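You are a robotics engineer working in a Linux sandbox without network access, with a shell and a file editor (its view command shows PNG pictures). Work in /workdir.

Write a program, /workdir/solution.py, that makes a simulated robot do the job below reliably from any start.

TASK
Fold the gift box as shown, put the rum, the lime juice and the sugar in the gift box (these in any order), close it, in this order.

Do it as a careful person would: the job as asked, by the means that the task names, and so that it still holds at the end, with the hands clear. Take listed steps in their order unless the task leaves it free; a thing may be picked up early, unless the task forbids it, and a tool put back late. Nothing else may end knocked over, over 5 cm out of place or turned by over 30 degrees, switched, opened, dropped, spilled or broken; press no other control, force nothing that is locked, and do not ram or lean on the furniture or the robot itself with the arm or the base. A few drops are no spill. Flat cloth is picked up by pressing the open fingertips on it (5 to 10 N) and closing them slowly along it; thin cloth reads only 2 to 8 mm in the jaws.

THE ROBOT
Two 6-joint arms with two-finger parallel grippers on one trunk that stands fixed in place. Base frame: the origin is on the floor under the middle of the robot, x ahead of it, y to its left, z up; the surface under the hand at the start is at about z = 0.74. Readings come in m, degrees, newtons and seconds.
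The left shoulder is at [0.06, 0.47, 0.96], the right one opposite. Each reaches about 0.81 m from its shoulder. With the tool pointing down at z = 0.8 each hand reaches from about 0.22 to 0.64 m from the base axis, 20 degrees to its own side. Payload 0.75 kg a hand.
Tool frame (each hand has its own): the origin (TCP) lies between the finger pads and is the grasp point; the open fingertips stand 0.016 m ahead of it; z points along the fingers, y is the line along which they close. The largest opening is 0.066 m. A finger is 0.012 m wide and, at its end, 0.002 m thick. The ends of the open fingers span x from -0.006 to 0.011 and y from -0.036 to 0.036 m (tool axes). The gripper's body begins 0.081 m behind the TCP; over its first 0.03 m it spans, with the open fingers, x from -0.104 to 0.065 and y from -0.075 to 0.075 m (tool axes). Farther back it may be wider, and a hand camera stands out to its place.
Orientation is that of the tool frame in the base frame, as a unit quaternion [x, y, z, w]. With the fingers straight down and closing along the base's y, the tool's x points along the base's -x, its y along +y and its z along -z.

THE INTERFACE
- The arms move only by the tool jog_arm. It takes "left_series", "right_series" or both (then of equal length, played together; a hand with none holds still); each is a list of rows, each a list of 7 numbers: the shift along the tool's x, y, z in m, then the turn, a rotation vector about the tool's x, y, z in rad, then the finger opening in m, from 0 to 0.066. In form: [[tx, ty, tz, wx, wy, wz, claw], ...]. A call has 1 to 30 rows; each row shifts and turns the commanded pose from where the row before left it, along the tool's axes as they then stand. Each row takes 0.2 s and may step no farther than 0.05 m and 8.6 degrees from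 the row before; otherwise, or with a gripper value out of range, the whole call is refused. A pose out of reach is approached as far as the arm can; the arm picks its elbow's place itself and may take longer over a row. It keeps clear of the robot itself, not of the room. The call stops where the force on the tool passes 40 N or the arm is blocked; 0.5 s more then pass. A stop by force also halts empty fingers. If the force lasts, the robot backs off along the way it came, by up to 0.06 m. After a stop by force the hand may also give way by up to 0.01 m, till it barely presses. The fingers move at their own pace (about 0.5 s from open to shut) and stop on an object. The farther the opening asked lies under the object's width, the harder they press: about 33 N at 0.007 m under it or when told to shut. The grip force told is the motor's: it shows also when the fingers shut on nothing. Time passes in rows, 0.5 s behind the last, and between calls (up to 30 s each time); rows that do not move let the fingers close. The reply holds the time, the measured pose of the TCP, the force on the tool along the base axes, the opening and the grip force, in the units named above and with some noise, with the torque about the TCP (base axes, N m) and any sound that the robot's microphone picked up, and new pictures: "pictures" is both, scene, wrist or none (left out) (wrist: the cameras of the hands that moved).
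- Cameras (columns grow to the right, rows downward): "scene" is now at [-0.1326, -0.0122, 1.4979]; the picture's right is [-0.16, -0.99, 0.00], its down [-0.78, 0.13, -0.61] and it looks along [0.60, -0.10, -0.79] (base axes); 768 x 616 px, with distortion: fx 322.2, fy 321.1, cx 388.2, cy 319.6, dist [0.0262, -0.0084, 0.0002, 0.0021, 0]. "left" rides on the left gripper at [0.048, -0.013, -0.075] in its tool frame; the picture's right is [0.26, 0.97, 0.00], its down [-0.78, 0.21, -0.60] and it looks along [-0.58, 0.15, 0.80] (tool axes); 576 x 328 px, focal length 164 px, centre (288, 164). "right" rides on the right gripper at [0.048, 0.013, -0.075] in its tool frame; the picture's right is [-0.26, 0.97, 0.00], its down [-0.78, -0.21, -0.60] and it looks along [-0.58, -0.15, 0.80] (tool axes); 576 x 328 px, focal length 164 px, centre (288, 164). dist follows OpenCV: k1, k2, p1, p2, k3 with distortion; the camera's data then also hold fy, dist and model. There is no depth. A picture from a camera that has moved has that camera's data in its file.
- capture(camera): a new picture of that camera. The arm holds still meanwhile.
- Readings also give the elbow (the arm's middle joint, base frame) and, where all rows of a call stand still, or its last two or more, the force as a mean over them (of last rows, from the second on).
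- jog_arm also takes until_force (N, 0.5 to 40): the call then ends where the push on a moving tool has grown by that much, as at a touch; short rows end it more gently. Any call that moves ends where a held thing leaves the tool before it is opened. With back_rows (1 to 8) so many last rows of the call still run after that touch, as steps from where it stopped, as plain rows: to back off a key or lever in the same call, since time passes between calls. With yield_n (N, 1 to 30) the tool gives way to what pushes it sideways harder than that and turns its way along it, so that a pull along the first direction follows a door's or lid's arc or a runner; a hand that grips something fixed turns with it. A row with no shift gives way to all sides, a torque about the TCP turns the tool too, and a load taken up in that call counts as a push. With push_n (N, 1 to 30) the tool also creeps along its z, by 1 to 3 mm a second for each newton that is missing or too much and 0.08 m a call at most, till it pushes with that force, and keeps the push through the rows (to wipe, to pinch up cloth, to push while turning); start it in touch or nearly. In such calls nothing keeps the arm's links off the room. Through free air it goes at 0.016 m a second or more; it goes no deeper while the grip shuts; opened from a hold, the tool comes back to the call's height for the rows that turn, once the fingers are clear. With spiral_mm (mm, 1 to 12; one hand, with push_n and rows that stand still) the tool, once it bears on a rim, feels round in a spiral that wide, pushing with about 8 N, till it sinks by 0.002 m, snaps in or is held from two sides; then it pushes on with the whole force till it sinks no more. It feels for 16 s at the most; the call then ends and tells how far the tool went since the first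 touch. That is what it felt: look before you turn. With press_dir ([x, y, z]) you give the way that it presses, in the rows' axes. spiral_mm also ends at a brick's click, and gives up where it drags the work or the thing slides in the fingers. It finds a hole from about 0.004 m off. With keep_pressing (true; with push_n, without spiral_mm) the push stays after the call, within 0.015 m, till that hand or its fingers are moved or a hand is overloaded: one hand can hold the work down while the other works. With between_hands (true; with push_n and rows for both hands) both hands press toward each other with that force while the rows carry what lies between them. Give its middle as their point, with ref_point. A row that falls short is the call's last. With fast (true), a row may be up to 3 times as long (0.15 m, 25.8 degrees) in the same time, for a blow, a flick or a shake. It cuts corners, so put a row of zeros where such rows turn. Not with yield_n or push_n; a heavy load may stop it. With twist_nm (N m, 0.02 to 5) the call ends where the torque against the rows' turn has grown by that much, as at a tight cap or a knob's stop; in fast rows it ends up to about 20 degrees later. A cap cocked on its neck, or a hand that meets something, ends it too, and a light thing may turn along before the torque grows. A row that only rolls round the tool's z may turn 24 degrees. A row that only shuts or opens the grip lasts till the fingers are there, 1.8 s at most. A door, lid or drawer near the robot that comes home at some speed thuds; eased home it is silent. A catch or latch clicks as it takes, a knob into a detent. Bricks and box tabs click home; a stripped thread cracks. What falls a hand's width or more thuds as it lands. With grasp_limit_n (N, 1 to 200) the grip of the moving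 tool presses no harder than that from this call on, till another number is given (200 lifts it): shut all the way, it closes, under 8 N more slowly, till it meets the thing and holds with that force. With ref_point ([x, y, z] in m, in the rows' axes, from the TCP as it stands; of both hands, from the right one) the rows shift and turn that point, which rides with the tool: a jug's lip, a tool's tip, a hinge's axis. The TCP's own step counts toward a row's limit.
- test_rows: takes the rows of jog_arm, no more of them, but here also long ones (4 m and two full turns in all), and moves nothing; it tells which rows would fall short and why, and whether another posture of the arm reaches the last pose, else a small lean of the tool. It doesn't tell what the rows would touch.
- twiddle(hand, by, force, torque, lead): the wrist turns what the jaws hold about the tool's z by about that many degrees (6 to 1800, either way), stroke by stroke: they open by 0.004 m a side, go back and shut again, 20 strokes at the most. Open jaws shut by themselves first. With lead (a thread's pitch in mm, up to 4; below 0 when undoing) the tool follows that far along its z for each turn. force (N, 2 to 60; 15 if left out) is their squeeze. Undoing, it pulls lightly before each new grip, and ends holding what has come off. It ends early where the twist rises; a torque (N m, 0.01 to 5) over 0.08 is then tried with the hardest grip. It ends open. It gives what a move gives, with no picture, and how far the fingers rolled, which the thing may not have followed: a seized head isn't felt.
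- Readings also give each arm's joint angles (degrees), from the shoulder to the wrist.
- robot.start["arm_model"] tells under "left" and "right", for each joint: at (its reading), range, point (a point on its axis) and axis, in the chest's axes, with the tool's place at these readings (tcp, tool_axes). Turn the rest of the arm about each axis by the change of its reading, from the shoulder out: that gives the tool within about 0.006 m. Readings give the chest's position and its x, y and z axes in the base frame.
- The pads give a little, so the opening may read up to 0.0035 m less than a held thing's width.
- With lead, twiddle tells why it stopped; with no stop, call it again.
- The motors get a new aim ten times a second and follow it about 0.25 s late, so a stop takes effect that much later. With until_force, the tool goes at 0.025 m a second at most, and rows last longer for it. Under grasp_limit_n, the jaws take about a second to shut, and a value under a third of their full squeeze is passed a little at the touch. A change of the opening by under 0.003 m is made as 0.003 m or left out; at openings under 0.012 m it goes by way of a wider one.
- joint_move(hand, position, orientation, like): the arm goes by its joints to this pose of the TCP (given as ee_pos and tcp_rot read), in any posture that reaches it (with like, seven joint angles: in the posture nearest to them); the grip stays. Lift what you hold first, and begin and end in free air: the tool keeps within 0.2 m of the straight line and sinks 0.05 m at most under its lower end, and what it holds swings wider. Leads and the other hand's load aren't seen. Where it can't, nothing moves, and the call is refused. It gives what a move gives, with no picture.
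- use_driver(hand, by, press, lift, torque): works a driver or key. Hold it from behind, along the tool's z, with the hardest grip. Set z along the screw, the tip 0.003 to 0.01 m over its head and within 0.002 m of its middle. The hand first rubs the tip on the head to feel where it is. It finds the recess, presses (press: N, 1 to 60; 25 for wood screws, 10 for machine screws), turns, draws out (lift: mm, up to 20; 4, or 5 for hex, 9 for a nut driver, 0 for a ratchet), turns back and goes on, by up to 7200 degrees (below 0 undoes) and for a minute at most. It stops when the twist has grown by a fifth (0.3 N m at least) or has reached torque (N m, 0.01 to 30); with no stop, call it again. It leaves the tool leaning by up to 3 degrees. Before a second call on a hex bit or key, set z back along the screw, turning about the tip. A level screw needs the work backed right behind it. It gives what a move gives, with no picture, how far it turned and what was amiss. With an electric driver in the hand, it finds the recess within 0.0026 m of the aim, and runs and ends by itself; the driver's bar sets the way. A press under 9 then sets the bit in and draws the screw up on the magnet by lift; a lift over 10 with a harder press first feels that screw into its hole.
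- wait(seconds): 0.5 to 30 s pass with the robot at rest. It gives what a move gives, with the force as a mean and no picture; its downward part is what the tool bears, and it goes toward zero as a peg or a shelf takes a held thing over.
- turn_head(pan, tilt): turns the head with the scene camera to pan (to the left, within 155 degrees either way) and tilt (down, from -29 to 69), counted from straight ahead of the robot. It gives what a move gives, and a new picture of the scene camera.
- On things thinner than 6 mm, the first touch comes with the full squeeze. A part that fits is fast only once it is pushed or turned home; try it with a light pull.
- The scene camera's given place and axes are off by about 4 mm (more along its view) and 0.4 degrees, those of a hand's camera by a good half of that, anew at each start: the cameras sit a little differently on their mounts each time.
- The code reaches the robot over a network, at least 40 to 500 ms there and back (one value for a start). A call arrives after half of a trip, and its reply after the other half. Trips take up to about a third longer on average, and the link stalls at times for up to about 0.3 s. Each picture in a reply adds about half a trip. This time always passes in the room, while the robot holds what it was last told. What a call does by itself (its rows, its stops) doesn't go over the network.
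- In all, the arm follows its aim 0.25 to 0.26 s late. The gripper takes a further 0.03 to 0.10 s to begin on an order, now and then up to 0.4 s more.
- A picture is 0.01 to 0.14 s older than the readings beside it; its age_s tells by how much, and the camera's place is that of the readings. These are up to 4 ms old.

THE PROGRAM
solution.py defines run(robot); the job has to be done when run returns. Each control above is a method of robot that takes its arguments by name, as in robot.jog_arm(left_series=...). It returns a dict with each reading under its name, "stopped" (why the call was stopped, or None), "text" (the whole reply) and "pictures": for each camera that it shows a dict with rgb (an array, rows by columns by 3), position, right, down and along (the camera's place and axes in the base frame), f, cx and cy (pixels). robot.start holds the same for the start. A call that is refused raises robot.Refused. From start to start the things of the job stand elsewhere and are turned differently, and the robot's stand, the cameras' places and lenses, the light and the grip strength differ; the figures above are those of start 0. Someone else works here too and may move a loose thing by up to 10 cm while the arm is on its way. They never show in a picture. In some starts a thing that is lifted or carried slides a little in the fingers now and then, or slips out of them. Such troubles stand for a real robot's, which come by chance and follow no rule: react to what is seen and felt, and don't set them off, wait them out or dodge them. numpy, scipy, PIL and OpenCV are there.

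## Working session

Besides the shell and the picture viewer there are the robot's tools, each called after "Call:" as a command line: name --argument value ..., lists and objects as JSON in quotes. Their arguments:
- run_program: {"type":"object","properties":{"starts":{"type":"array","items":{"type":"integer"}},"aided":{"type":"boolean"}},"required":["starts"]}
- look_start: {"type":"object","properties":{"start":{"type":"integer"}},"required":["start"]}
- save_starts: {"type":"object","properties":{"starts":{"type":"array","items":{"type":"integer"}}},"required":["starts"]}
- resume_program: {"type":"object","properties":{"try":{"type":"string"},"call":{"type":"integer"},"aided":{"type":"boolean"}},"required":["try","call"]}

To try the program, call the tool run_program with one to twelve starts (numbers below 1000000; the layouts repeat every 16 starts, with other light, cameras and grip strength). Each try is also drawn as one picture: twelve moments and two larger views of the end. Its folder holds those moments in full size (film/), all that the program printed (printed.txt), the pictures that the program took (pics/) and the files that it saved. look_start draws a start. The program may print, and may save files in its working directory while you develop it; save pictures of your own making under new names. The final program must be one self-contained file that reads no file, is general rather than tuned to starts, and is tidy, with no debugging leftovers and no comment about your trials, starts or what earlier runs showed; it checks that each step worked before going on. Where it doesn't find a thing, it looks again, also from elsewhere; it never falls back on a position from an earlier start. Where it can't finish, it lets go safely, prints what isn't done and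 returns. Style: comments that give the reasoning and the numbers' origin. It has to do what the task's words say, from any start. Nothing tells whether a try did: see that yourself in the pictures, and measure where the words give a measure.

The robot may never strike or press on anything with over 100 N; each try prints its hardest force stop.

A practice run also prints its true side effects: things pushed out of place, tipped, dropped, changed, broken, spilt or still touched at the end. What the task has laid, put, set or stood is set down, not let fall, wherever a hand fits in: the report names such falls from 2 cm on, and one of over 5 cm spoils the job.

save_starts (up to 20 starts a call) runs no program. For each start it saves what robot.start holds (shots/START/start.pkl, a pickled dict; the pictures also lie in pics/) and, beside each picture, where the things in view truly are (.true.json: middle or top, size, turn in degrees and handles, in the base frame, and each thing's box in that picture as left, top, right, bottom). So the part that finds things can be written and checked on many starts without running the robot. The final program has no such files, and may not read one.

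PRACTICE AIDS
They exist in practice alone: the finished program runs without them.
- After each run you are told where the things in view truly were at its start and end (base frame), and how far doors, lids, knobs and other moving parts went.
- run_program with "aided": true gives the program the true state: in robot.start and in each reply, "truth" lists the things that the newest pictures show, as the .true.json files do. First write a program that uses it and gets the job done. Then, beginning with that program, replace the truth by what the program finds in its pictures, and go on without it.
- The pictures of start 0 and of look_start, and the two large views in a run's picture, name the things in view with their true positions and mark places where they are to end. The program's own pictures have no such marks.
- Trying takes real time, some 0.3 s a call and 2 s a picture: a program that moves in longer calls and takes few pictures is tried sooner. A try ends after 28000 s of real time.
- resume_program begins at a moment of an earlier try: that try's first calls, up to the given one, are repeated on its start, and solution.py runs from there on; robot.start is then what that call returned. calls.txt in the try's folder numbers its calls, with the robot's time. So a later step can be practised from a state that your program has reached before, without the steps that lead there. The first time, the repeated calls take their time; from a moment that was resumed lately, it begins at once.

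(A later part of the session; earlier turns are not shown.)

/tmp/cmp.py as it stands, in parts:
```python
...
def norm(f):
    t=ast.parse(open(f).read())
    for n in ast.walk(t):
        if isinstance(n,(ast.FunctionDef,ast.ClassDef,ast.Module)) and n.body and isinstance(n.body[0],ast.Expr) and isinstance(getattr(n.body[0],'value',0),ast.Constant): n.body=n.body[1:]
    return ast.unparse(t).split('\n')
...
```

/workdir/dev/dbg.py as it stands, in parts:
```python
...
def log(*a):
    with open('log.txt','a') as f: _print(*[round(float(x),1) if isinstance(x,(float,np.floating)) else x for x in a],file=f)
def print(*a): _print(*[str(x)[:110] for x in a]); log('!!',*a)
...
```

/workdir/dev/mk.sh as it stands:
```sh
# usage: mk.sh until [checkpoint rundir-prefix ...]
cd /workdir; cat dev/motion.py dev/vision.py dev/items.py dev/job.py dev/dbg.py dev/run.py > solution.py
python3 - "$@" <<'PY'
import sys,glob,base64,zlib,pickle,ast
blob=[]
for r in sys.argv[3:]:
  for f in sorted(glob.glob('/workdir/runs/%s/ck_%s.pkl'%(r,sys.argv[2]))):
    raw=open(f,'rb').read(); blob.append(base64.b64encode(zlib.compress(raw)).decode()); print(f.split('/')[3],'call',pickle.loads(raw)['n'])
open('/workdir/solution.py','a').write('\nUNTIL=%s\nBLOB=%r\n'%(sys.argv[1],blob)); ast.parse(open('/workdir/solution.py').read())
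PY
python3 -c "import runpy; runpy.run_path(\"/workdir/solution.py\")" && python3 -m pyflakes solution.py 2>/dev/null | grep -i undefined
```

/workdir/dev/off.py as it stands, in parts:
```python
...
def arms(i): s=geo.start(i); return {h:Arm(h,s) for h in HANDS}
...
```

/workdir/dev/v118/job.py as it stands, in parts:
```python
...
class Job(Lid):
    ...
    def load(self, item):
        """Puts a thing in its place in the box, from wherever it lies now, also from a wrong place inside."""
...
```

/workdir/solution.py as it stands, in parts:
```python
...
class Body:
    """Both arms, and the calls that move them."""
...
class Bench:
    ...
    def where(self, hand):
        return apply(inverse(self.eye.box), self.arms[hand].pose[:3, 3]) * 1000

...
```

Call:
run_program --starts '[316,317,318,319,320,321]'

```text
start 316: the program ran to its end; ended at 1612 s after 642 calls; force stops 0; side effects: none; picture: runs/120_start316/film.png
truly, at the start (base frame, m): gift box middle [0.366, 0.044, 0.741], turned 153.0 degrees; rum middle [0.598, 0.412, 0.751], turned -18.0 degrees; gift box inside top [0.365, 0.043, 0.743], turned 153.0 degrees; lime juice middle [0.479, -0.361, 0.75], turned 154.0 degrees; sugar middle [0.292, -0.407, 0.751], turned 14.0 degrees; gift box left lid wing middle [0.352, -0.223, 0.741], turned to 0.0 degrees (shut 90.0, open 0.0); gift box left back ear middle [0.416, -0.118, 0.741], turned to 0.0 degrees (shut 90.0, open 0.0); gift box right side middle [0.261, 0.098, 0.741], turned to 0.0 degrees (shut 90.0, open 0.0); gift box lid middle [0.257, -0.171, 0.741], turned to 0.0 degrees (shut 90.0, open 0.0); gift box front wall middle [0.422, 0.154, 0.741], turned to -0.0 degrees (shut 90.0, open 0.0); gift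 box right front ear middle [0.316, 0.207, 0.741], turned to -0.0 degrees (shut 90.0, open 0.0); gift box wall top middle [0.435, 0.181, 0.741], turned to -0.0 degrees (shut 90.0, open 0.0); gift box back wall middle [0.31, -0.066, 0.741], turned to -0.0 degrees (shut 90.0, open 0.0); gift box inner wall middle [0.448, 0.207, 0.741], turned to -0.0 degrees (shut 90.0, open 0.0); gift box lid flap middle [0.206, -0.272, 0.741], turned to 0.0 degrees (shut 90.0, open 0.0); gift box left side middle [0.472, -0.009, 0.741], turned to 0.0 degrees (shut 90.0, open 0.0)
truly, at the end (base frame, m): gift box wall top middle [0.362, 0.163, 0.795], turned to 83.3 degrees (shut 90.0, open 0.0); gift box front wall middle [0.362, 0.166, 0.768], turned to 89.5 degrees (shut 90.0, open 0.0); gift box inner wall middle [0.362, 0.159, 0.769], turned to 95.8 degrees (shut 90.0, open 0.0); gift box lid middle [0.362, 0.063, 0.792], turned to 92.7 degrees (shut 90.0, open 0.0); gift box right side middle [0.271, 0.069, 0.768], turned to 90.4 degrees (shut 90.0, open 0.0); gift box right lid wing middle [0.277, 0.066, 0.771], turned to 96.1 degrees (shut 90.0, open 0.0); gift box left side middle [0.454, 0.07, 0.768], turned to 89.8 degrees (shut 90.0, open 0.0); gift box back wall middle [0.362, -0.028, 0.768], turned to 88.7 degrees (shut 90.0, open 0.0)
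truly, parts that move: gift box left lid wing turns from 90 (shut) to 0 (open) degrees: 0 at the start, 0 to 162.2 on the way, 93.9 at the end; gift box left back ear turns from 90 (shut) to 0 (open) degrees: 0 at the start, -77.2 to 172 on the way, 97.9 at the end; gift box right side turns from 90 (shut) to 0 (open) degrees: 0 at the start, 0 to 161.3 on the way, 90.4 at the end; gift box lid turns from 90 (shut) to 0 (open) degrees: 0 at the start, -3.7 to 93.3 on the way, 92.7 at the end; gift box front wall turns from 90 (shut) to 0 (open) degrees: -0 at the start, -0.1 to 90.5 on the way, 89.5 at the end; gift box right front ear turns from 90 (shut) to 0 (open) degrees: -0 at the start, -78.8 to 162 on the way, 89.6 at the end; gift box wall top turns from 90 (shut) to 0 (open) degrees: -0 at the start, -0 to 97.7 on the way, 83.3 at the end; gift box back wall turns from 90 (shut) to 0 (open) degrees: -0 at the start, -3.1 to 90.8 on the way, 88.7 at the end
The box is folded, filled and closed.

start 317: the program ran to its end; ended at 1367 s after 642 calls; force stops 0; side effects: none; picture: runs/120_start317/film.png
truly, at the start (base frame, m): gift box middle [0.405, 0.076, 0.741], turned 163.0 degrees; rum middle [0.378, 0.393, 0.751], turned 42.0 degrees; gift box inside top [0.405, 0.075, 0.743], turned 163.0 degrees; lime juice middle [0.505, -0.307, 0.75], turned 105.0 degrees; sugar middle [0.287, -0.418, 0.751], turned 164.0 degrees; gift box lid middle [0.337, -0.155, 0.741], turned to 0.0 degrees (shut 90.0, open 0.0); gift box left lid wing middle [0.439, -0.189, 0.741], turned to 0.0 degrees (shut 90.0, open 0.0); gift box front wall middle [0.44, 0.195, 0.741], turned to -0.0 degrees (shut 90.0, open 0.0); gift box wall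 top middle [0.449, 0.223, 0.741], turned to -0.0 degrees (shut 90.0, open 0.0); gift box right front ear middle [0.327, 0.227, 0.741], turned to -0.0 degrees (shut 90.0, open 0.0); gift box right side middle [0.292, 0.11, 0.741], turned to 0.0 degrees (shut 90.0, open 0.0); gift box lid flap middle [0.304, -0.264, 0.741], turned to 0.0 degrees (shut 90.0, open 0.0); gift box back wall middle [0.37, -0.042, 0.741], turned to -0.0 degrees (shut 90.0, open 0.0); gift box inner wall middle [0.457, 0.251, 0.741], turned to -0.0 degrees (shut 90.0, open 0.0); gift box left back ear middle [0.484, -0.075, 0.741], turned to 0.0 degrees (shut 90.0, open 0.0); gift box right lid wing middle [0.232, -0.128, 0.741], turned to 0.0 degrees (shut 90.0, open 0.0)
truly, at the end (base frame, m): gift box wall top middle [0.359, 0.166, 0.795], turned to 81.0 degrees (shut 90.0, open 0.0); gift box front wall middle [0.359, 0.169, 0.768], turned to 89.5 degrees (shut 90.0, open 0.0); gift box inner wall middle [0.359, 0.162, 0.769], turned to 98.1 degrees (shut 90.0, open 0.0); gift box lid middle [0.362, 0.066, 0.791], turned to 93.5 degrees (shut 90.0, open 0.0); gift box right side middle [0.271, 0.069, 0.768], turned to 91.2 degrees (shut 90.0, open 0.0); gift box left side middle [0.454, 0.076, 0.768], turned to 89.8 degrees (shut 90.0, open 0.0)
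truly, parts that move: gift box lid turns from 90 (shut) to 0 (open) degrees: 0 at the start, -2.4 to 93.6 on the way, 93.5 at the end; gift box left lid wing turns from 90 (shut) to 0 (open) degrees: 0 at the start, -0.3 to 160.7 on the way, 92.7 at the end; gift box front wall turns from 90 (shut) to 0 (open) degrees: -0 at the start, -0.1 to 90.5 on the way, 89.5 at the end; gift box wall top turns from 90 (shut) to 0 (open) degrees: -0 at the start, -0 to 97.3 on the way, 81 at the end; gift box right front ear turns from 90 (shut) to 0 (open) degrees: -0 at the start, -77.8 to 161.3 on the way, 89.6 at the end; gift box right side turns from 90 (shut) to 0 (open) degrees: 0 at the start, 0 to 160.9 on the way, 91.2 at the end; gift box lid flap turns from 90 (shut) to 0 (open) degrees: 0 at the start, -9.6 to 143.4 on the way, 86.5 at the end; gift box back wall turns from 90 (shut) to 0 (open) degrees: -0 at the start, -3 to 90.7 on the way, 88.5 at the end
The box is folded, filled and closed.

start 318: the program ran to its end; ended at 1633 s after 631 calls; force stops 0; side effects: none; picture: runs/120_start318/film.png
truly, at the start (base frame, m): gift box middle [0.34, 0.096, 0.741], turned -155.0 degrees; rum middle [0.305, 0.399, 0.751], turned -36.0 degrees; gift box inside top [0.34, 0.094, 0.743], turned -155.0 degrees; lime juice middle [0.56, -0.338, 0.75], turned 31.0 degrees; sugar middle [0.361, -0.371, 0.751], turned 12.0 degrees; gift box right lid wing middle [0.348, -0.172, 0.741], turned to 0.0 degrees (shut 90.0, open 0.0); gift box right back ear middle [0.286, -0.065, 0.741], turned to 0.0 degrees (shut 90.0, open 0.0); gift box lid middle [0.443, -0.122, 0.741], turned to 0.0 degrees (shut 90.0, open 0.0); gift box back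 wall middle [0.393, -0.015, 0.741], turned to -0.0 degrees (shut 90.0, open 0.0); gift box lid flap middle [0.492, -0.224, 0.741], turned to 0.0 degrees (shut 90.0, open 0.0); gift box front wall middle [0.287, 0.207, 0.741], turned to -0.0 degrees (shut 90.0, open 0.0); gift box right side middle [0.233, 0.045, 0.741], turned to 0.0 degrees (shut 90.0, open 0.0); gift box right front ear middle [0.18, 0.156, 0.741], turned to -0.0 degrees (shut 90.0, open 0.0); gift box left lid wing middle [0.542, -0.079, 0.741], turned to 0.0 degrees (shut 90.0, open 0.0); gift box wall top middle [0.274, 0.234, 0.741], turned to -0.0 degrees (shut 90.0, open 0.0); gift box inner wall middle [0.261, 0.261, 0.741], turned to 0.0 degrees (shut 90.0, open 0.0)
truly, at the end (base frame, m): gift box wall top middle [0.368, 0.168, 0.795], turned to 82.3 degrees (shut 90.0, open 0.0); gift box front wall middle [0.368, 0.172, 0.768], turned to 89.5 degrees (shut 90.0, open 0.0); gift box inner wall middle [0.368, 0.165, 0.769], turned to 96.9 degrees (shut 90.0, open 0.0); gift box lid flap middle [0.368, 0.161, 0.771], turned to 88.2 degrees (shut 90.0, open 0.0); gift box lid middle [0.37, 0.069, 0.794], turned to 91.8 degrees (shut 90.0, open 0.0); gift box right lid wing middle [0.285, 0.07, 0.773], turned to 94.9 degrees (shut 90.0, open 0.0); gift box right side middle [0.279, 0.073, 0.768], turned to 89.8 degrees (shut 90.0, open 0.0); gift box left side middle [0.462, 0.077, 0.768], turned to 89.8 degrees (shut 90.0, open 0.0)
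truly, parts that move: gift box right lid wing turns from 90 (shut) to 0 (open) degrees: 0 at the start, 0 to 163.8 on the way, 94.9 at the end; gift box right back ear turns from 90 (shut) to 0 (open) degrees: 0 at the start, -78.2 to 172 on the way, 98.3 at the end; gift box lid turns from 90 (shut) to 0 (open) degrees: 0 at the start, -2.8 to 91.9 on the way, 91.8 at the end; gift box back wall turns from 90 (shut) to 0 (open) degrees: -0 at the start, -3 to 90.8 on the way, 88.6 at the end; gift box lid flap turns from 90 (shut) to 0 (open) degrees: 0 at the start, -10.7 to 148.8 on the way, 88.2 at the end; gift box front wall turns from 90 (shut) to 0 (open) degrees: -0 at the start, -0.1 to 90.5 on the way, 89.5 at the end; gift box right side turns from 90 (shut) to 0 (open) degrees: 0 at the start, 0 to 161 on the way, 89.8 at the end; gift box right front ear turns from 90 (shut) to 0 (open) degrees: -0 at the start, -78.2 to 161 on the way, 89.6 at the end
The box is folded, filled and closed.

start 319: the program ran to its end; ended at 1415 s after 610 calls; force stops 0; side effects: none; picture: runs/120_start319/film.png
truly, at the start (base frame, m): gift box middle [0.399, 0.014, 0.741], turned 157.0 degrees; rum middle [0.544, 0.342, 0.751], turned 46.0 degrees; gift box inside top [0.399, 0.013, 0.743], turned 157.0 degrees; lime juice middle [0.417, -0.416, 0.75], turned 27.0 degrees; sugar middle [0.387, -0.548, 0.751], turned 169.0 degrees; gift box right side middle [0.291, 0.06, 0.741], turned to 0.0 degrees (shut 90.0, open 0.0); gift box lid middle [0.306, -0.208, 0.741], turned to 0.0 degrees (shut 90.0, open 0.0); gift box left lid wing middle [0.404, -0.253, 0.741], turned to 0.0 degrees (shut 90.0, open 0.0); gift box back wall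 middle [0.352, -0.099, 0.741], turned to -0.0 degrees (shut 90.0, open 0.0); gift box lid flap middle [0.262, -0.313, 0.741], turned to 0.0 degrees (shut 90.0, open 0.0); gift box right back ear middle [0.243, -0.053, 0.741], turned to 0.0 degrees (shut 90.0, open 0.0); gift box front wall middle [0.447, 0.128, 0.741], turned to -0.0 degrees (shut 90.0, open 0.0); gift box right front ear middle [0.338, 0.173, 0.741], turned to -0.0 degrees (shut 90.0, open 0.0); gift box left side middle [0.508, -0.032, 0.741], turned to 0.0 degrees (shut 90.0, open 0.0); gift box wall top middle [0.459, 0.155, 0.741], turned to -0.0 degrees (shut 90.0, open 0.0); gift box right lid wing middle [0.205, -0.169, 0.741], turned to 0.0 degrees (shut 90.0, open 0.0)
truly, at the end (base frame, m): gift box wall top middle [0.358, 0.165, 0.795], turned to 82.0 degrees (shut 90.0, open 0.0); gift box front wall middle [0.358, 0.168, 0.768], turned to 89.5 degrees (shut 90.0, open 0.0); gift box inner wall middle [0.358, 0.161, 0.769], turned to 97.1 degrees (shut 90.0, open 0.0); gift box lid middle [0.36, 0.065, 0.791], turned to 93.7 degrees (shut 90.0, open 0.0); gift box right side middle [0.268, 0.07, 0.768], turned to 89.9 degrees (shut 90.0, open 0.0); gift box right lid wing middle [0.274, 0.066, 0.77], turned to 94.4 degrees (shut 90.0, open 0.0); gift box left side middle [0.451, 0.073, 0.768], turned to 89.7 degrees (shut 90.0, open 0.0)
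truly, parts that move: gift box right side turns from 90 (shut) to 0 (open) degrees: 0 at the start, 0 to 161.5 on the way, 89.9 at the end; gift box lid turns from 90 (shut) to 0 (open) degrees: 0 at the start, -3.7 to 93.8 on the way, 93.7 at the end; gift box left lid wing turns from 90 (shut) to 0 (open) degrees: 0 at the start, -0.2 to 166.6 on the way, 95.8 at the end; gift box back wall turns from 90 (shut) to 0 (open) degrees: -0 at the start, -3.1 to 90.9 on the way, 88.3 at the end; gift box lid flap turns from 90 (shut) to 0 (open) degrees: 0 at the start, -12.9 to 149.9 on the way, 86.2 at the end; gift box right back ear turns from 90 (shut) to 0 (open) degrees: 0 at the start, -78.9 to 172 on the way, 94.4 at the end; gift box front wall turns from 90 (shut) to 0 (open) degrees: -0 at the start, -0.1 to 90.5 on the way, 89.5 at the end; gift box right front ear turns from 90 (shut) to 0 (open) degrees: -0 at the start, -78.9 to 163.1 on the way, 89.6 at the end
The box is folded, filled and closed.

start 320: the program ran to its end; ended at 1393 s after 613 calls; force stops 0; side effects: none; picture: runs/120_start320/film.png
truly, at the start (base frame, m): gift box middle [0.375, -0.069, 0.741], turned -167.0 degrees; rum middle [0.313, 0.324, 0.751], turned 140.0 degrees; gift box inside top [0.375, -0.071, 0.743], turned -167.0 degrees; lime juice middle [0.274, -0.44, 0.75], turned -178.0 degrees; sugar middle [0.512, -0.509, 0.751], turned -35.0 degrees; gift box right lid wing middle [0.324, -0.332, 0.741], turned to 0.0 degrees (shut 90.0, open 0.0); gift box lid middle [0.429, -0.305, 0.741], turned to 0.0 degrees (shut 90.0, open 0.0); gift box right back ear middle [0.287, -0.215, 0.741], turned to 0.0 degrees (shut 90.0, open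 0.0); gift box lid flap middle [0.454, -0.415, 0.741], turned to 0.0 degrees (shut 90.0, open 0.0); gift box back wall middle [0.402, -0.19, 0.741], turned to -0.0 degrees (shut 90.0, open 0.0); gift box right front ear middle [0.232, 0.023, 0.741], turned to -0.0 degrees (shut 90.0, open 0.0); gift box front wall middle [0.347, 0.051, 0.741], turned to -0.0 degrees (shut 90.0, open 0.0); gift box wall top middle [0.34, 0.08, 0.741], turned to -0.0 degrees (shut 90.0, open 0.0); gift box inner wall middle [0.334, 0.108, 0.741], turned to -0.0 degrees (shut 90.0, open 0.0); gift box left lid wing middle [0.535, -0.284, 0.741], turned to 0.0 degrees (shut 90.0, open 0.0); gift box right side middle [0.259, -0.096, 0.741], turned to 0.0 degrees (shut 90.0, open 0.0)
truly, at the end (base frame, m): gift box wall top middle [0.363, 0.162, 0.795], turned to 83.6 degrees (shut 90.0, open 0.0); gift box front wall middle [0.363, 0.165, 0.768], turned to 89.5 degrees (shut 90.0, open 0.0); gift box inner wall middle [0.363, 0.158, 0.769], turned to 95.6 degrees (shut 90.0, open 0.0); gift box lid middle [0.364, 0.062, 0.791], turned to 93.4 degrees (shut 90.0, open 0.0); gift box right side middle [0.272, 0.068, 0.768], turned to 90.7 degrees (shut 90.0, open 0.0); gift box right lid wing middle [0.278, 0.064, 0.77], turned to 94.5 degrees (shut 90.0, open 0.0); gift box left side middle [0.455, 0.069, 0.768], turned to 89.8 degrees (shut 90.0, open 0.0); gift box back wall middle [0.364, -0.029, 0.768], turned to 88.5 degrees (shut 90.0, open 0.0)
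truly, parts that move: gift box right lid wing turns from 90 (shut) to 0 (open) degrees: 0 at the start, 0 to 164.7 on the way, 94.5 at the end; gift box lid turns from 90 (shut) to 0 (open) degrees: 0 at the start, -1.7 to 93.5 on the way, 93.4 at the end; gift box right back ear turns from 90 (shut) to 0 (open) degrees: 0 at the start, -78.9 to 172 on the way, 97.5 at the end; gift box lid flap turns from 90 (shut) to 0 (open) degrees: 0 at the start, -12.9 to 145.3 on the way, 86.6 at the end; gift box back wall turns from 90 (shut) to 0 (open) degrees: -0 at the start, -3.1 to 90.8 on the way, 88.5 at the end; gift box right front ear turns from 90 (shut) to 0 (open) degrees: -0 at the start, -78.9 to 162.5 on the way, 89.6 at the end; gift box front wall turns from 90 (shut) to 0 (open) degrees: -0 at the start, -0.1 to 90.6 on the way, 89.5 at the end; gift box wall top turns from 90 (shut) to 0 (open) degrees: -0 at the start, -0 to 97.6 on the way, 83.6 at the end
The box is folded, filled and closed.

start 321: the program ran to its end; ended at 730 s after 365 calls; force stops 6, the hardest at 40 N; side effects: none; picture: runs/120_start321/film.png
truly, at the start (base frame, m): gift box middle [0.311, 0.087, 0.741], turned -170.0 degrees; rum middle [0.401, 0.343, 0.751], turned 69.0 degrees; gift box inside top [0.311, 0.085, 0.743], turned -170.0 degrees; lime juice middle [0.532, -0.341, 0.75], turned 23.0 degrees; sugar middle [0.294, -0.395, 0.751], turned 91.0 degrees; gift box lid middle [0.355, -0.15, 0.741], turned to 0.0 degrees (shut 90.0, open 0.0); gift box right lid wing middle [0.249, -0.173, 0.741], turned to 0.0 degrees (shut 90.0, open 0.0); gift box back wall middle [0.333, -0.034, 0.741], turned to -0.0 degrees (shut 90.0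, open 0.0); gift box left lid wing middle [0.462, -0.134, 0.741], turned to 0.0 degrees (shut 90.0, open 0.0); gift box lid flap middle [0.375, -0.262, 0.741], turned to 0.0 degrees (shut 90.0, open 0.0); gift box right back ear middle [0.217, -0.055, 0.741], turned to 0.0 degrees (shut 90.0, open 0.0); gift box left side middle [0.427, 0.109, 0.741], turned to 0.0 degrees (shut 90.0, open 0.0); gift box front wall middle [0.289, 0.208, 0.741], turned to -0.0 degrees (shut 90.0, open 0.0); gift box wall top middle [0.283, 0.238, 0.741], turned to -0.0 degrees (shut 90.0, open 0.0); gift box left front ear middle [0.405, 0.229, 0.741], turned to -0.0 degrees (shut 90.0, open 0.0); gift box left back ear middle [0.449, -0.012, 0.741], turned to 0.0 degrees (shut 90.0, open 0.0)
truly, at the end (base frame, m): gift box middle [0.419, 0.072, 0.741], turned 175.0 degrees; rum middle [0.398, 0.452, 0.751], turned 66.0 degrees; gift box inside top [0.419, 0.07, 0.743], turned 175.0 degrees; lime juice middle [0.53, -0.481, 0.75], turned 22.0 degrees; sugar middle [0.315, -0.459, 0.751], turned 89.0 degrees; gift box lid flap middle [0.39, -0.281, 0.742], turned to 0.2 degrees (shut 90.0, open 0.0); gift box right front ear middle [0.321, 0.196, 0.769], turned to -41.5 degrees (shut 90.0, open 0.0); gift box inner wall middle [0.435, 0.254, 0.742], turned to -0.0 degrees (shut 90.0, open 0.0); gift box wall top middle [0.432, 0.225, 0.742], turned to 0.8 degrees (shut 90.0, open 0.0); gift box front wall middle [0.43, 0.195, 0.741], turned to -0.0 degrees (shut 90.0, open 0.0); gift box right lid wing middle [0.291, -0.163, 0.742], turned to 0.2 degrees (shut 90.0, open 0.0); gift box lid middle [0.399, -0.168, 0.741], turned to -0.0 degrees (shut 90.0, open 0.0); gift box left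 lid wing middle [0.506, -0.181, 0.742], turned to 0.3 degrees (shut 90.0, open 0.0); gift box right side middle [0.33, 0.08, 0.768], turned to 94.5 degrees (shut 90.0, open 0.0); gift box left front ear middle [0.547, 0.184, 0.742], turned to 0.0 degrees (shut 90.0, open 0.0); gift box right back ear middle [0.301, -0.033, 0.769], turned to -41.6 degrees (shut 90.0, open 0.0)
truly, parts that move: gift box lid turns from 90 (shut) to 0 (open) degrees: 0 at the start, -0.2 to 0.1 on the way, -0 at the end; gift box right lid wing turns from 90 (shut) to 0 (open) degrees: 0 at the start, 0 to 0.2 on the way, 0.2 at the end; gift box back wall turns from 90 (shut) to 0 (open) degrees: -0 at the start, -0.1 to 0.2 on the way, 0 at the end; gift box left lid wing turns from 90 (shut) to 0 (open) degrees: 0 at the start, 0 to 0.3 on the way, 0.3 at the end; gift box lid flap turns from 90 (shut) to 0 (open) degrees: 0 at the start, 0 to 0.3 on the way, 0.2 at the end; gift box right back ear turns from 90 (shut) to 0 (open) degrees: 0 at the start, -76.4 to 0.1 on the way, -41.6 at the end; gift box left side turns from 90 (shut) to 0 (open) degrees: 0 at the start, 0 to 0.1 on the way, 0.1 at the end; gift box front wall turns from 90 (shut) to 0 (open) degrees: -0 at the start, -0.1 to 0.1 on the way, -0 at the end
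fold the near side: stopped in row 3 (left hand): the force on the tool passed its limit at 40 N (the readings are from after the stop); the commanded pose is now the measured one
fold the near side: stopped in row 18 (left hand): the force on the tool passed its limit at 40 N (the readings are from after the stop); the commanded pose is now the measured one
fold the near side: stopped in row 3 (left hand): the force on the tool passed its limit at 40 N (the readings are from after the stop); the commanded pose is now the measured one
fold the near side: stopped in row 20 (left hand): the force on the tool passed its limit at 40 N (the readings are from after the stop); the commanded pose is now the measured one
fold the near side: stopped in row 20 (left hand): the force on the tool passed its limit at 40 N (the readings are from after the stop); the commanded pose is now the measured one
fold the near side: stopped in row 20 (left hand): the force on the tool passed its limit at 40 N (the readings are from after the stop); the commanded pose is now the measured one
Not done: fold the near side, fold the far side, tuck the front ears, tuck the back ears, fold the front wall, crease the far back ear, crease the near back ear, raise the back wall, fold the far wing, fold the near wing, fold the flap, crease the far wing, crease the near wing, crease the lid, raise the back wall again, turn the box, put in the sugar, put in the lime juice, put in the rum, close the box
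```

```bash
cd /workdir; md5sum solution.py; sed -n 105,260p runs/120_start321/calls.txt | awk '{printf "%s:%.1f:%s ", $1,$2-p,substr($4,1,3); p=$2}'; echo; ls runs/120_start321/pics | grep png | tr '\n' ' '; grep -n "def sweep" -A42 dev/job.py | sed -n 18,44p
```

```text
24ec92ff48589a8bbc347f9a56556da5  solution.py
105:196.1:jog 106:2.9:jog 107:1.0:jog 108:2.0:jog 109:0.9:joi 110:0.1:cap 111:3.3:cap 112:3.3:jog 113:1.8:jog 114:1.5:jog 115:1.5:jog 116:3.8:jog 117:1.9:jog 118:1.4:jog 119:1.5:jog 120:3.6:jog 121:2.3:jog 122:3.2:jog 123:0.9:joi 124:2.4:jog 125:3.8:jog 126:0.9:joi 127:0.1:cap 128:4.9:jog 129:1.8:jog 130:1.4:jog 131:1.5:jog 132:5.6:jog 133:1.4:jog 134:0.2:cap 135:1.6:jog 136:1.1:jog 137:1.1:jog 138:1.2:jog 139:1.2:jog 140:1.1:jog 141:1.4:jog 142:1.2:jog 143:1.3:jog 144:1.0:jog 145:1.1:jog 146:0.9:jog 147:6.6:jog 148:3.5:jog 149:1.0:jog 150:1.3:jog 151:1.2:jog 152:0.9:jog 153:1.8:jog 154:1.5:jog 155:0.1:cap 156:1.6:jog 157:1.1:jog 158:1.0:jog 159:1.2:jog 160:1.3:jog 161:1.4:jog 162:1.5:jog 163:1.2:jog 164:1.7:jog 165:1.0:jog 166:0.9:jog 167:6.6:jog 168:3.5:jog 169:1.0:jog 170:1.1:jog 171:1.2:jog 172:1.0:jog 173:2.3:jog 174:1.0:jog 175:0.2:cap 176:3.6:jog 177:1.0:jog 178:1.3:jog 179:1.4:jog 180:1.4:jog 181:6.1:jog 182:0.9:joi 183:1.4:jog 184:1.6:jog 185:4.3:jog 186:0.9:joi 187:1.1:tur 188:0.2:cap 189:1.1:cap 190:4.8:jog 191:1.9:jog 192:1.4:jog 193:1.6:jog 194:5.8:jog 195:1.1:jog 196:0.1:cap 197:3.6:jog 198:1.3:jog 199:6.7:jog 200:4.1:jog 201:1.2:jog 202:1.5:jog 203:1.2:jog 204:5.5:jog 205:0.9:joi 206:1.4:jog 207:1.6:jog 208:4.3:jog 209:0.8:joi 210:1.2:tur 211:0.2:cap 212:1.2:cap 213:3.4:jog 214:1.9:jog 215:1.4:jog 216:1.4:jog 217:3.9:jog 218:2.0:jog 219:1.5:jog 220:1.4:jog 221:1.5:jog 222:2.0:jog 223:2.9:jog 224:0.8:joi 225:2.2:jog 226:3.7:jog 227:0.8:joi 228:0.2:cap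 229:4.8:jog 230:1.8:jog 231:1.5:jog 232:1.5:jog 233:5.9:jog 234:1.0:jog 235:0.2:cap 236:0.8:cap 237:3.7:jog 238:1.2:jog 239:1.2:jog 240:1.6:jog 241:1.4:jog 242:5.9:jog 243:0.8:joi 244:1.5:jog 245:1.7:jog 246:4.3:jog 247:0.8:joi 248:1.2:tur 249:0.2:cap 250:1.0:cap 251:4.8:jog 252:1.9:jog 253:1.4:jog 254:1.5:jog 255:5.8:jog 256:1.1:jog 257:0.1:cap 258:0.9:cap 259:3.6:jog 260:1.3:jog 
000_left.png 000_right.png 000_scene.png 006_scene.png 007_scene.png 009_left.png 012_left.png 014_left.png 017_left.png 020_left.png 022_left.png 025_left.png 027_left.png 030_left.png 033_left.png 036_left.png 042_right.png 045_right.png 047_right.png 050_right.png 052_right.png 055_right.png 060_scene.png 061_scene.png 062_scene.png 063_scene.png 067_right.png 069_right.png 086_scene.png 089_right.png 092_right.png 108_scene.png 111_left.png 113_left.png 133_scene.png 134_scene.png 152_scene.png 160_left.png 183_left.png 205_left.png 218_scene.png 219_scene.png 220_scene.png 227_left.png 243_scene.png 244_scene.png 245_scene.png 262_scene.png 269_left.png 270_scene.png 283_scene.png 284_scene.png 285_scene.png 292_left.png 293_scene.png 308_scene.png 309_scene.png 310_scene.png 327_scene.png 334_left.png 349_scene.png 350_scene.png 351_scene.png 367_scene.png 383_scene.png 390_left.png 312-        def push(angle):
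313-            return self.force(radial(out, angle + 90, 1.2 + angle / 40) - out * np.interp(angle, [35, 70], [3, 0]))
314-
315-        self.over(hand, pose(25, 25, 10 * out), 66, 90)
316-        body.move(hand, [pose(25, 25, 10 * out + 60 * UP)], 0.012, grasp_limit_n=200)
317-        self.look(hand)
318-        body.move(hand, [pose(start, start, shift) for shift in (10 * out + 25 * UP, 10 * out, 2 * out)], 0.006)
319-        body.move(hand, [pose(start, start)] * 3, push=push(start))
320-        angles = np.arange(start, upto + 1, 3)[1:]
321-        body.trace(hand, [pose(a, start) for a in angles], [push(a) for a in angles])
322-        # The board resists more toward the end, and the soft arm lags by that: push on till the finger is there.
323-        lag = lambda: 1000 * (self.arms[hand].pose - pose(angles[-1], start))[2, 3]
324-        first = lag()
325-        for more in (1.6, 2.2, 2.8):
326-            snap('      swept')
327-            log('        lag', lag(), self.where(hand), self.arms[hand].force)
328-            if lag() < 3.5 or self.arms[hand].force[2] > 24:
329-                break
330-            body.move(hand, [pose(angles[-1], start)] * 2, push=more * push(angles[-1]))
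331-        self.robot.wait(seconds=1)
332-        body.move(hand, [pose(a, start) for a in np.arange(upto, 70, -9)])
333-        self.rise(hand, 90)
334-        # With nothing to push against, the finger would have sunk below its path.
335-        return first > -1.5
336-
337-    def fold_side(self, su):
```

View /workdir/runs/120_start321/film.png

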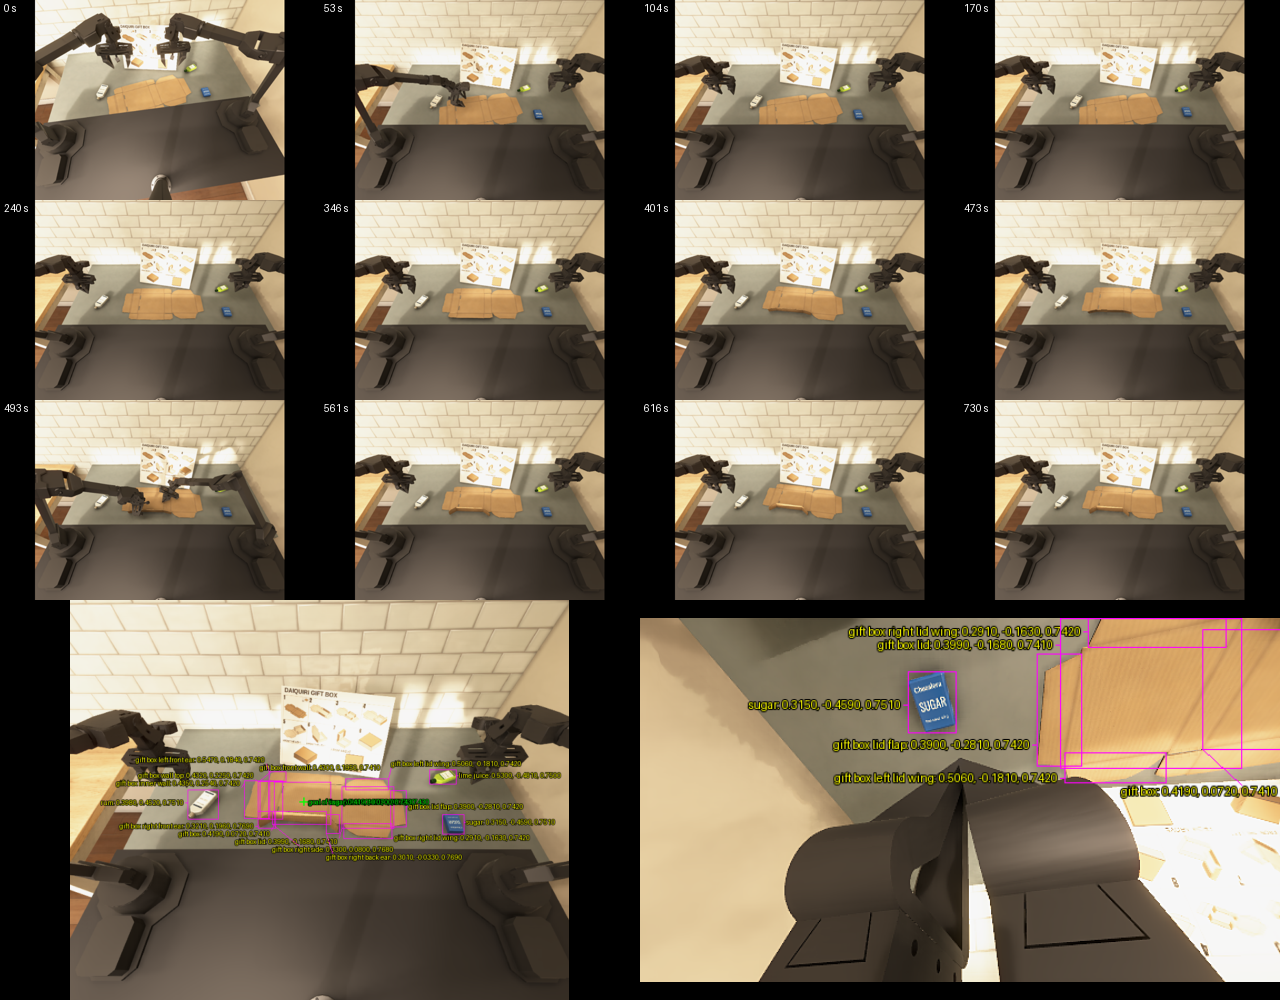

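```bash
cd /workdir; grep -h "  lag " runs/10[3-7]_start*/log.txt | python3 -c "
import sys,re,numpy as np
R=[]
for l in sys.stdin:
    v=[np.array(x.split(),float) for x in re.findall(r'\[([^\]]*)\]',l)]
    if len(v)==2: R.append((round(float(np.linalg.norm(v[1])),1),v[1].tolist(),l.split()[1],int(np.sign(v[0][0]))))
R.sort(reverse=True); print(len(R)); [print(r) for r in R[:6]]; print(R[len(R)//2])"
sh dev/mk.sh 4; cat > /tmp/forcelog.py <<'EOF'
_take=Body.take
def take(self,reply):
    try: _take(self,reply)
    finally:
        h=self.last; a=self.arms[h]
        if JOB and np.linalg.norm(a.force)>FMIN:
            f=sys._getframe(); names=[]
            while f:
                if f.f_code.co_name not in ('take','play','move','trace','g','<lambda>'): names.append('%s:%d'%(f.f_code.co_name,f.f_lineno))
                f=f.f_back
            log('        F #%d'%JOB[0].robot.n,h,'%.0f'%np.linalg.norm(a.force),a.force,'at',JOB[0].where(h),'off',(a.pose-a.aim)[:3,3]*1000,'/'.join(names[:2]))
Body.take=take
FMIN=20
EOF
cat /tmp/forcelog.py >> solution.py; echo "TRIES=2" >> solution.py
```

```text
50
(30.0, [-15.0, 13.6, 22.2], '2.4', -1)
(28.9, [-4.0, 0.8, 28.6], '3.7', -1)
(28.1, [-13.2, 10.7, 22.4], '4.6', -1)
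(27.0, [-11.6, 11.2, 21.7], '7.8', -1)
(26.9, [2.2, -4.8, 26.4], '3.4', -1)
(26.4, [-12.9, 10.5, 20.5], '5.3', -1)
(22.3, [12.1, -3.2, 18.4], '8.7', 1)
```

Call:
run_program --starts '[321]' --aided true

```text
start 321: the program ran to its end; ended at 352 s after 199 calls; force stops 2, the hardest at 40 N; side effects: none; picture: runs/121_start321/film.png
truly, at the start (base frame, m): gift box middle [0.311, 0.087, 0.741], turned -170.0 degrees; rum middle [0.401, 0.343, 0.751], turned 69.0 degrees; gift box inside top [0.311, 0.085, 0.743], turned -170.0 degrees; lime juice middle [0.532, -0.341, 0.75], turned 23.0 degrees; sugar middle [0.294, -0.395, 0.751], turned 91.0 degrees; gift box lid middle [0.355, -0.15, 0.741], turned to 0.0 degrees (shut 90.0, open 0.0); gift box right lid wing middle [0.249, -0.173, 0.741], turned to 0.0 degrees (shut 90.0, open 0.0); gift box back wall middle [0.333, -0.034, 0.741], turned to -0.0 degrees (shut 90.0, open 0.0); gift box left lid wing middle [0.462, -0.134, 0.741], turned to 0.0 degrees (shut 90.0, open 0.0); gift box lid flap middle [0.375, -0.262, 0.741], turned to 0.0 degrees (shut 90.0, open 0.0); gift box right back ear middle [0.217, -0.055, 0.741], turned to 0.0 degrees (shut 90.0, open 0.0); gift box left side middle [0.427, 0.109, 0.741], turned to 0.0 degrees (shut 90.0, open 0.0); gift box front wall middle [0.289, 0.208, 0.741], turned to -0.0 degrees (shut 90.0, open 0.0); gift box wall top middle [0.283, 0.238, 0.741], turned to -0.0 degrees (shut 90.0, open 0.0); gift box left front ear middle [0.405, 0.229, 0.741], turned to -0.0 degrees (shut 90.0, open 0.0); gift box left back ear middle [0.449, -0.012, 0.741], turned to 0.0 degrees (shut 90.0, open 0.0)
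truly, at the end (base frame, m): gift box middle [0.407, 0.072, 0.741], turned 177.0 degrees; rum middle [0.403, 0.455, 0.751], turned 63.0 degrees; gift box inside top [0.407, 0.071, 0.743], turned 177.0 degrees; lime juice middle [0.531, -0.481, 0.75], turned 24.0 degrees; sugar middle [0.316, -0.458, 0.751], turned 88.0 degrees; gift box lid flap middle [0.388, -0.282, 0.742], turned to 0.1 degrees (shut 90.0, open 0.0); gift box inner wall middle [0.417, 0.255, 0.742], turned to -0.0 degrees (shut 90.0, open 0.0); gift box right front ear middle [0.303, 0.194, 0.767], turned to -37.9 degrees (shut 90.0, open 0.0); gift box wall top middle [0.415, 0.225, 0.742], turned to 0.7 degrees (shut 90.0, open 0.0); gift box front wall middle [0.413, 0.195, 0.742], turned to 0.0 degrees (shut 90.0, open 0.0); gift box right lid wing middle [0.286, -0.167, 0.742], turned to 0.2 degrees (shut 90.0, open 0.0); gift box lid middle [0.394, -0.169, 0.742], turned to -0.0 degrees (shut 90.0, open 0.0); gift box left lid wing middle [0.502, -0.178, 0.742], turned to 0.2 degrees (shut 90.0, open 0.0); gift box left front ear middle [0.531, 0.188, 0.742], turned to 0.1 degrees (shut 90.0, open 0.0); gift box right side middle [0.315, 0.077, 0.768], turned to 88.0 degrees (shut 90.0, open 0.0); gift box right back ear middle [0.29, -0.038, 0.767], turned to -38.0 degrees (shut 90.0, open 0.0)
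truly, parts that move: gift box lid turns from 90 (shut) to 0 (open) degrees: 0 at the start, -0.2 to 0.1 on the way, -0 at the end; gift box right lid wing turns from 90 (shut) to 0 (open) degrees: 0 at the start, 0 to 0.2 on the way, 0.2 at the end; gift box back wall turns from 90 (shut) to 0 (open) degrees: -0 at the start, -0.1 to 0.2 on the way, 0 at the end; gift box left lid wing turns from 90 (shut) to 0 (open) degrees: 0 at the start, 0 to 0.2 on the way, 0.2 at the end; gift box lid flap turns from 90 (shut) to 0 (open) degrees: 0 at the start, 0 to 0.1 on the way, 0.1 at the end; gift box right back ear turns from 90 (shut) to 0 (open) degrees: 0 at the start, -75.4 to 0.1 on the way, -38 at the end; gift box left side turns from 90 (shut) to 0 (open) degrees: 0 at the start, 0 to 0.1 on the way, 0.1 at the end; gift box front wall turns from 90 (shut) to 0 (open) degrees: -0 at the start, -0.1 to 0.1 on the way, 0 at the end
fold the near side: stopped in row 20 (left hand): the force on the tool passed its limit at 40 N (the reading
fold the near side: stopped in row 3 (left hand): the force on the tool passed its limit at 40 N (the readings
GAVE UP 3 fold the near side
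```

```bash
cd /workdir; d=$(ls -d runs/121_*); sed -n '/== 3/,$p' $d/log.txt | grep -v "width\|item \|  pin \|inner \[\|outer \[\|slid \[\|  set \[" | sed -E 's/(rum|lime|sugar)\([^)]*\)//g' | cut -c1-165 | head -60; python3 - <<'EOF'
import pickle,glob,numpy as np
np.set_printoptions(precision=2,suppress=True)
for f in glob.glob('/workdir/runs/121_*/ck_2.pkl')+sorted(glob.glob('/workdir/runs/10[67]_*/ck_2.pkl'))[:6]:
    d=pickle.load(open(f,'rb')); print(f.split('/')[3],np.degrees(d['arms']['left']['friction'][:,1]),np.degrees(d['arms']['left']['friction'][:,0]),np.degrees(d['arms']['left']['error']))
EOF
```

```text
== 3 fold the near side
      look #112 scene 251 296 0.2 True err [1.4 0.9] 0.5 |  | est/true 
        F #115 left 33 [-8.5  9.9 30.1] at [ 62.8 128.7  11.1] off [ 0.5 -1.3  8.1] hold:1014/slide:1034
        F #121 left 27 [-16.5   8.2  19.8] at [174.6  86.1  13.4] off [0.3 2.  2.8] together:284/slide:1039
      look #128 scene 344 351 0.6 True err [2.8 1. ] -0.7 | box(401 73 742 y0 t0) | est/true 
   after slide  #129 t222 
        F #133 right 28 [ 5.4  6.4 26.3] at [  2.8 -84.6   2.6] off [ 0.4  0.3 -0.5] press:316/hold:1015
      look #136 left 45 51 2.5 True err [10.2  1.6] 0.5 | box(402 74 741 y0 t0) | est/true 
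        F #140 left 32 [-12.   14.9  25.7] at [-114.8   71.9   10.9] off [ 0.4 -2.1  8.9] touch:1093/pinch:1098
        F #141 left 24 [ 0.  -1.8 24.4] at [-115.1   71.6   10.9] off [-0.3 -0.3  0. ] press:316/touch:1094
        F #143 left 33 [ 0.1  1.6 33.1] at [-118.2   72.5   11.3] off [ 3.1 -1.5  9.1] touch:1093/pinch:1102
        F #144 left 22 [ 5.6 -7.9 19.3] at [-118.4   72.6   11.3] off [-0.2  0.1 -0. ] press:316/touch:1094
        F #146 left 22 [-6.7  5.3 20.3] at [-112.4   73.6    9.5] off [-0.1  0.4  0. ] pinch:1111/fold_side:1185
        F #147 left 31 [-2.3 -5.7 29.9] at [-112.2   73.5    9.4] off [ 0.2 -0.1 -0.1] press:316/pinch:1117
        F #148 left 29 [-4.6 -4.6 28.2] at [-112.7   73.6    9.4] off [-0.3  0.  -0.1] grip:321/pinch:1118
      shut [-82.8  74.1  10.9] [-142.5   73.1    7.9] 59.8
      rolled [-88.4  73.9  13. ] [-127.3   74.1   45.4] [-9.1  3.1 15.4] 50.6
   after pinch -1 9 5 #153 t266 nS18 box(401 73 741 y-1 t0)
      look #157 left 66 85 0.6 True err [11.3  2. ] 2.1 |  | est/true 
        F #158 left 27 [-15.2  13.9  17.2] at [-115.9   49.6   12.9] off [-5.4 -3.1  4.8] sweep:1155/fold_side:1189
      STOP 161 stopped in row 20 (left hand): the force on the tool passed its limit at 40 N (the reading
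!! fold the near side: stopped in row 20 (left hand): the force on the tool passed its limit at 40 N (the readings are from after the stop); the commanded pose is no
   FAILED #162 t287 nFE-75 nBE-75 nS159 box(402 72 741 y-1 t0)
   FAILED left #163 t287 
   FAILED right #164 t287 
      look #175 scene 387 397 0.7 True err [3.  1.2] -0.3 | nFE-38 nBE-38 nS88 box(407 72 741 y-3 t0) | est/true 
      look #176 scene 390 397 0.3 True err [3.1 1.2] -0.3 |  | est/true 
   after slide  #177 t308 
        F #181 right 29 [ 6.1  5.5 27.5] at [  1.6 -84.    2.3] off [ 0.   0.4 -0.8] press:316/hold:1015
      look #184 left 66 92 3.4 True err [12.1  2.6] 2.1 |  | est/true 
        F #185 left 31 [-15.3  16.6  21.8] at [-116.8   52.7   12.5] off [-6.4  0.3  4.4] sweep:1155/fold_side:1189
      STOP 186 stopped in row 3 (left hand): the force on the tool passed its limit at 40 N (the readings
!! fold the near side: stopped in row 3 (left hand): the force on the tool passed its limit at 40 N (the readings are from after the stop); the commanded pose is now
   FAILED #187 t332 
   FAILED left #188 t332 
   FAILED right #189 t332 
   end #199 t351 
!! GAVE UP 3 fold the near side
121_start321 [0.17 0.93 0.45 0.31 0.21 0.4 ] [ 0.16 -0.71 -0.28  0.18 -0.13 -0.11] [-0.36 -0.85 -0.71 -1.47 -0.27 -1.45]
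106_start100 [0.17 0.81 0.47 0.24 0.37 0.1 ] [ 0.34 -0.66 -0.44 -0.1  -0.25  0.25] [-0.9   0.28 -0.31  2.35  1.59  1.54]
106_start13 [0.21 0.97 0.53 0.3  0.28 0.36] [ 0.01 -0.59 -0.34  0.25 -0.19 -0.09] [ 2.37  0.13 -0.07 -5.84 -2.   -0.03]
106_start2 [0.16 0.98 0.42 0.14 0.27 0.14] [-0.03 -0.74 -0.5   0.03 -0.13  0.01] [-1.04  0.3  -0.84  1.31  2.35  1.07]
106_start9 [0.13 0.91 0.48 0.29 0.26 0.34] [-0.01 -0.62 -0.44  0.23 -0.14 -0.36] [-0.86  0.68 -0.88 -0.3   1.6   1.16]
107_start112 [0.18 0.88 0.55 0.05 0.32 0.09] [ 0.13 -0.72 -0.42  0.17  0.03 -0.12] [-0.06 -0.01 -0.16  0.09 -0.04 -0.12]
107_start113 [0.15 1.01 0.56 0.41 0.26 0.45] [ 0.22 -0.41 -0.61  0.13 -0.13 -0.16] [ 0.54 -0.33  0.39 -2.69 -0.37 -2.17]
```

```bash
cd /workdir && ls dev && wc -l dev/*.py && md5sum solution.py dev/final_v118.py && ls runs | tail -15
```

```text
an1.py
an2.py
an3.py
an4.py
an5.py
an6.py
base0.py
bench.py
dbg.py
dry.py
exp.py
exp_old.py
fallback_v099.py
final.sh
final_v108.py
final_v110.py
final_v116.py
final_v118.py
geo.py
it0.py
it1.py
it2.py
items.py
job.py
job_old.py
job_v058.py
job_v075.py
job_v078.py
job_v089.py
job_v092.py
job_v094.py
job_v097b.py
job_v099.py
job_v102.py
kin0.py
main.py
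mk.sh
motion.py
motion_old.py
off.py
pick.py
pr.sh
replay.py
run.py
sheet.py
v107
v110
v116
v118
vision.py
vision_v090.py
vision_v097.py
vision_v097b.py
      9 dev/an1.py
     30 dev/an2.py
     23 dev/an3.py
     19 dev/an4.py
     25 dev/an5.py
     20 dev/an6.py
     30 dev/base0.py
     13 dev/bench.py
    110 dev/dbg.py
     78 dev/dry.py
     67 dev/exp.py
    120 dev/exp_old.py
   1645 dev/fallback_v099.py
   1876 dev/final_v108.py
   1877 dev/final_v110.py
   1886 dev/final_v116.py
   1926 dev/final_v118.py
     33 dev/geo.py
     22 dev/it0.py
     17 dev/it1.py
      9 dev/it2.py
    127 dev/items.py
   1117 dev/job.py
    105 dev/job_old.py
    325 dev/job_v058.py
    470 dev/job_v075.py
    759 dev/job_v078.py
    817 dev/job_v089.py
    832 dev/job_v092.py
    877 dev/job_v094.py
    893 dev/job_v097b.py
    897 dev/job_v099.py
    931 dev/job_v102.py
     21 dev/kin0.py
     10 dev/main.py
    321 dev/motion.py
    200 dev/motion_old.py
      9 dev/off.py
     17 dev/pick.py
     33 dev/replay.py
      3 dev/run.py
     19 dev/sheet.py
    389 dev/vision.py
    323 dev/vision_v090.py
    337 dev/vision_v097.py
    343 dev/vision_v097b.py
  20010 total
c8e482eb1c112349534fef9d98254363  solution.py
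24ec92ff48589a8bbc347f9a56556da5  dev/final_v118.py
117_start4
117_start9
118_start311
118_start312
118_start313
118_start314
118_start315
119_start311
120_start316
120_start317
120_start318
120_start319
120_start320
120_start321
121_start321
```

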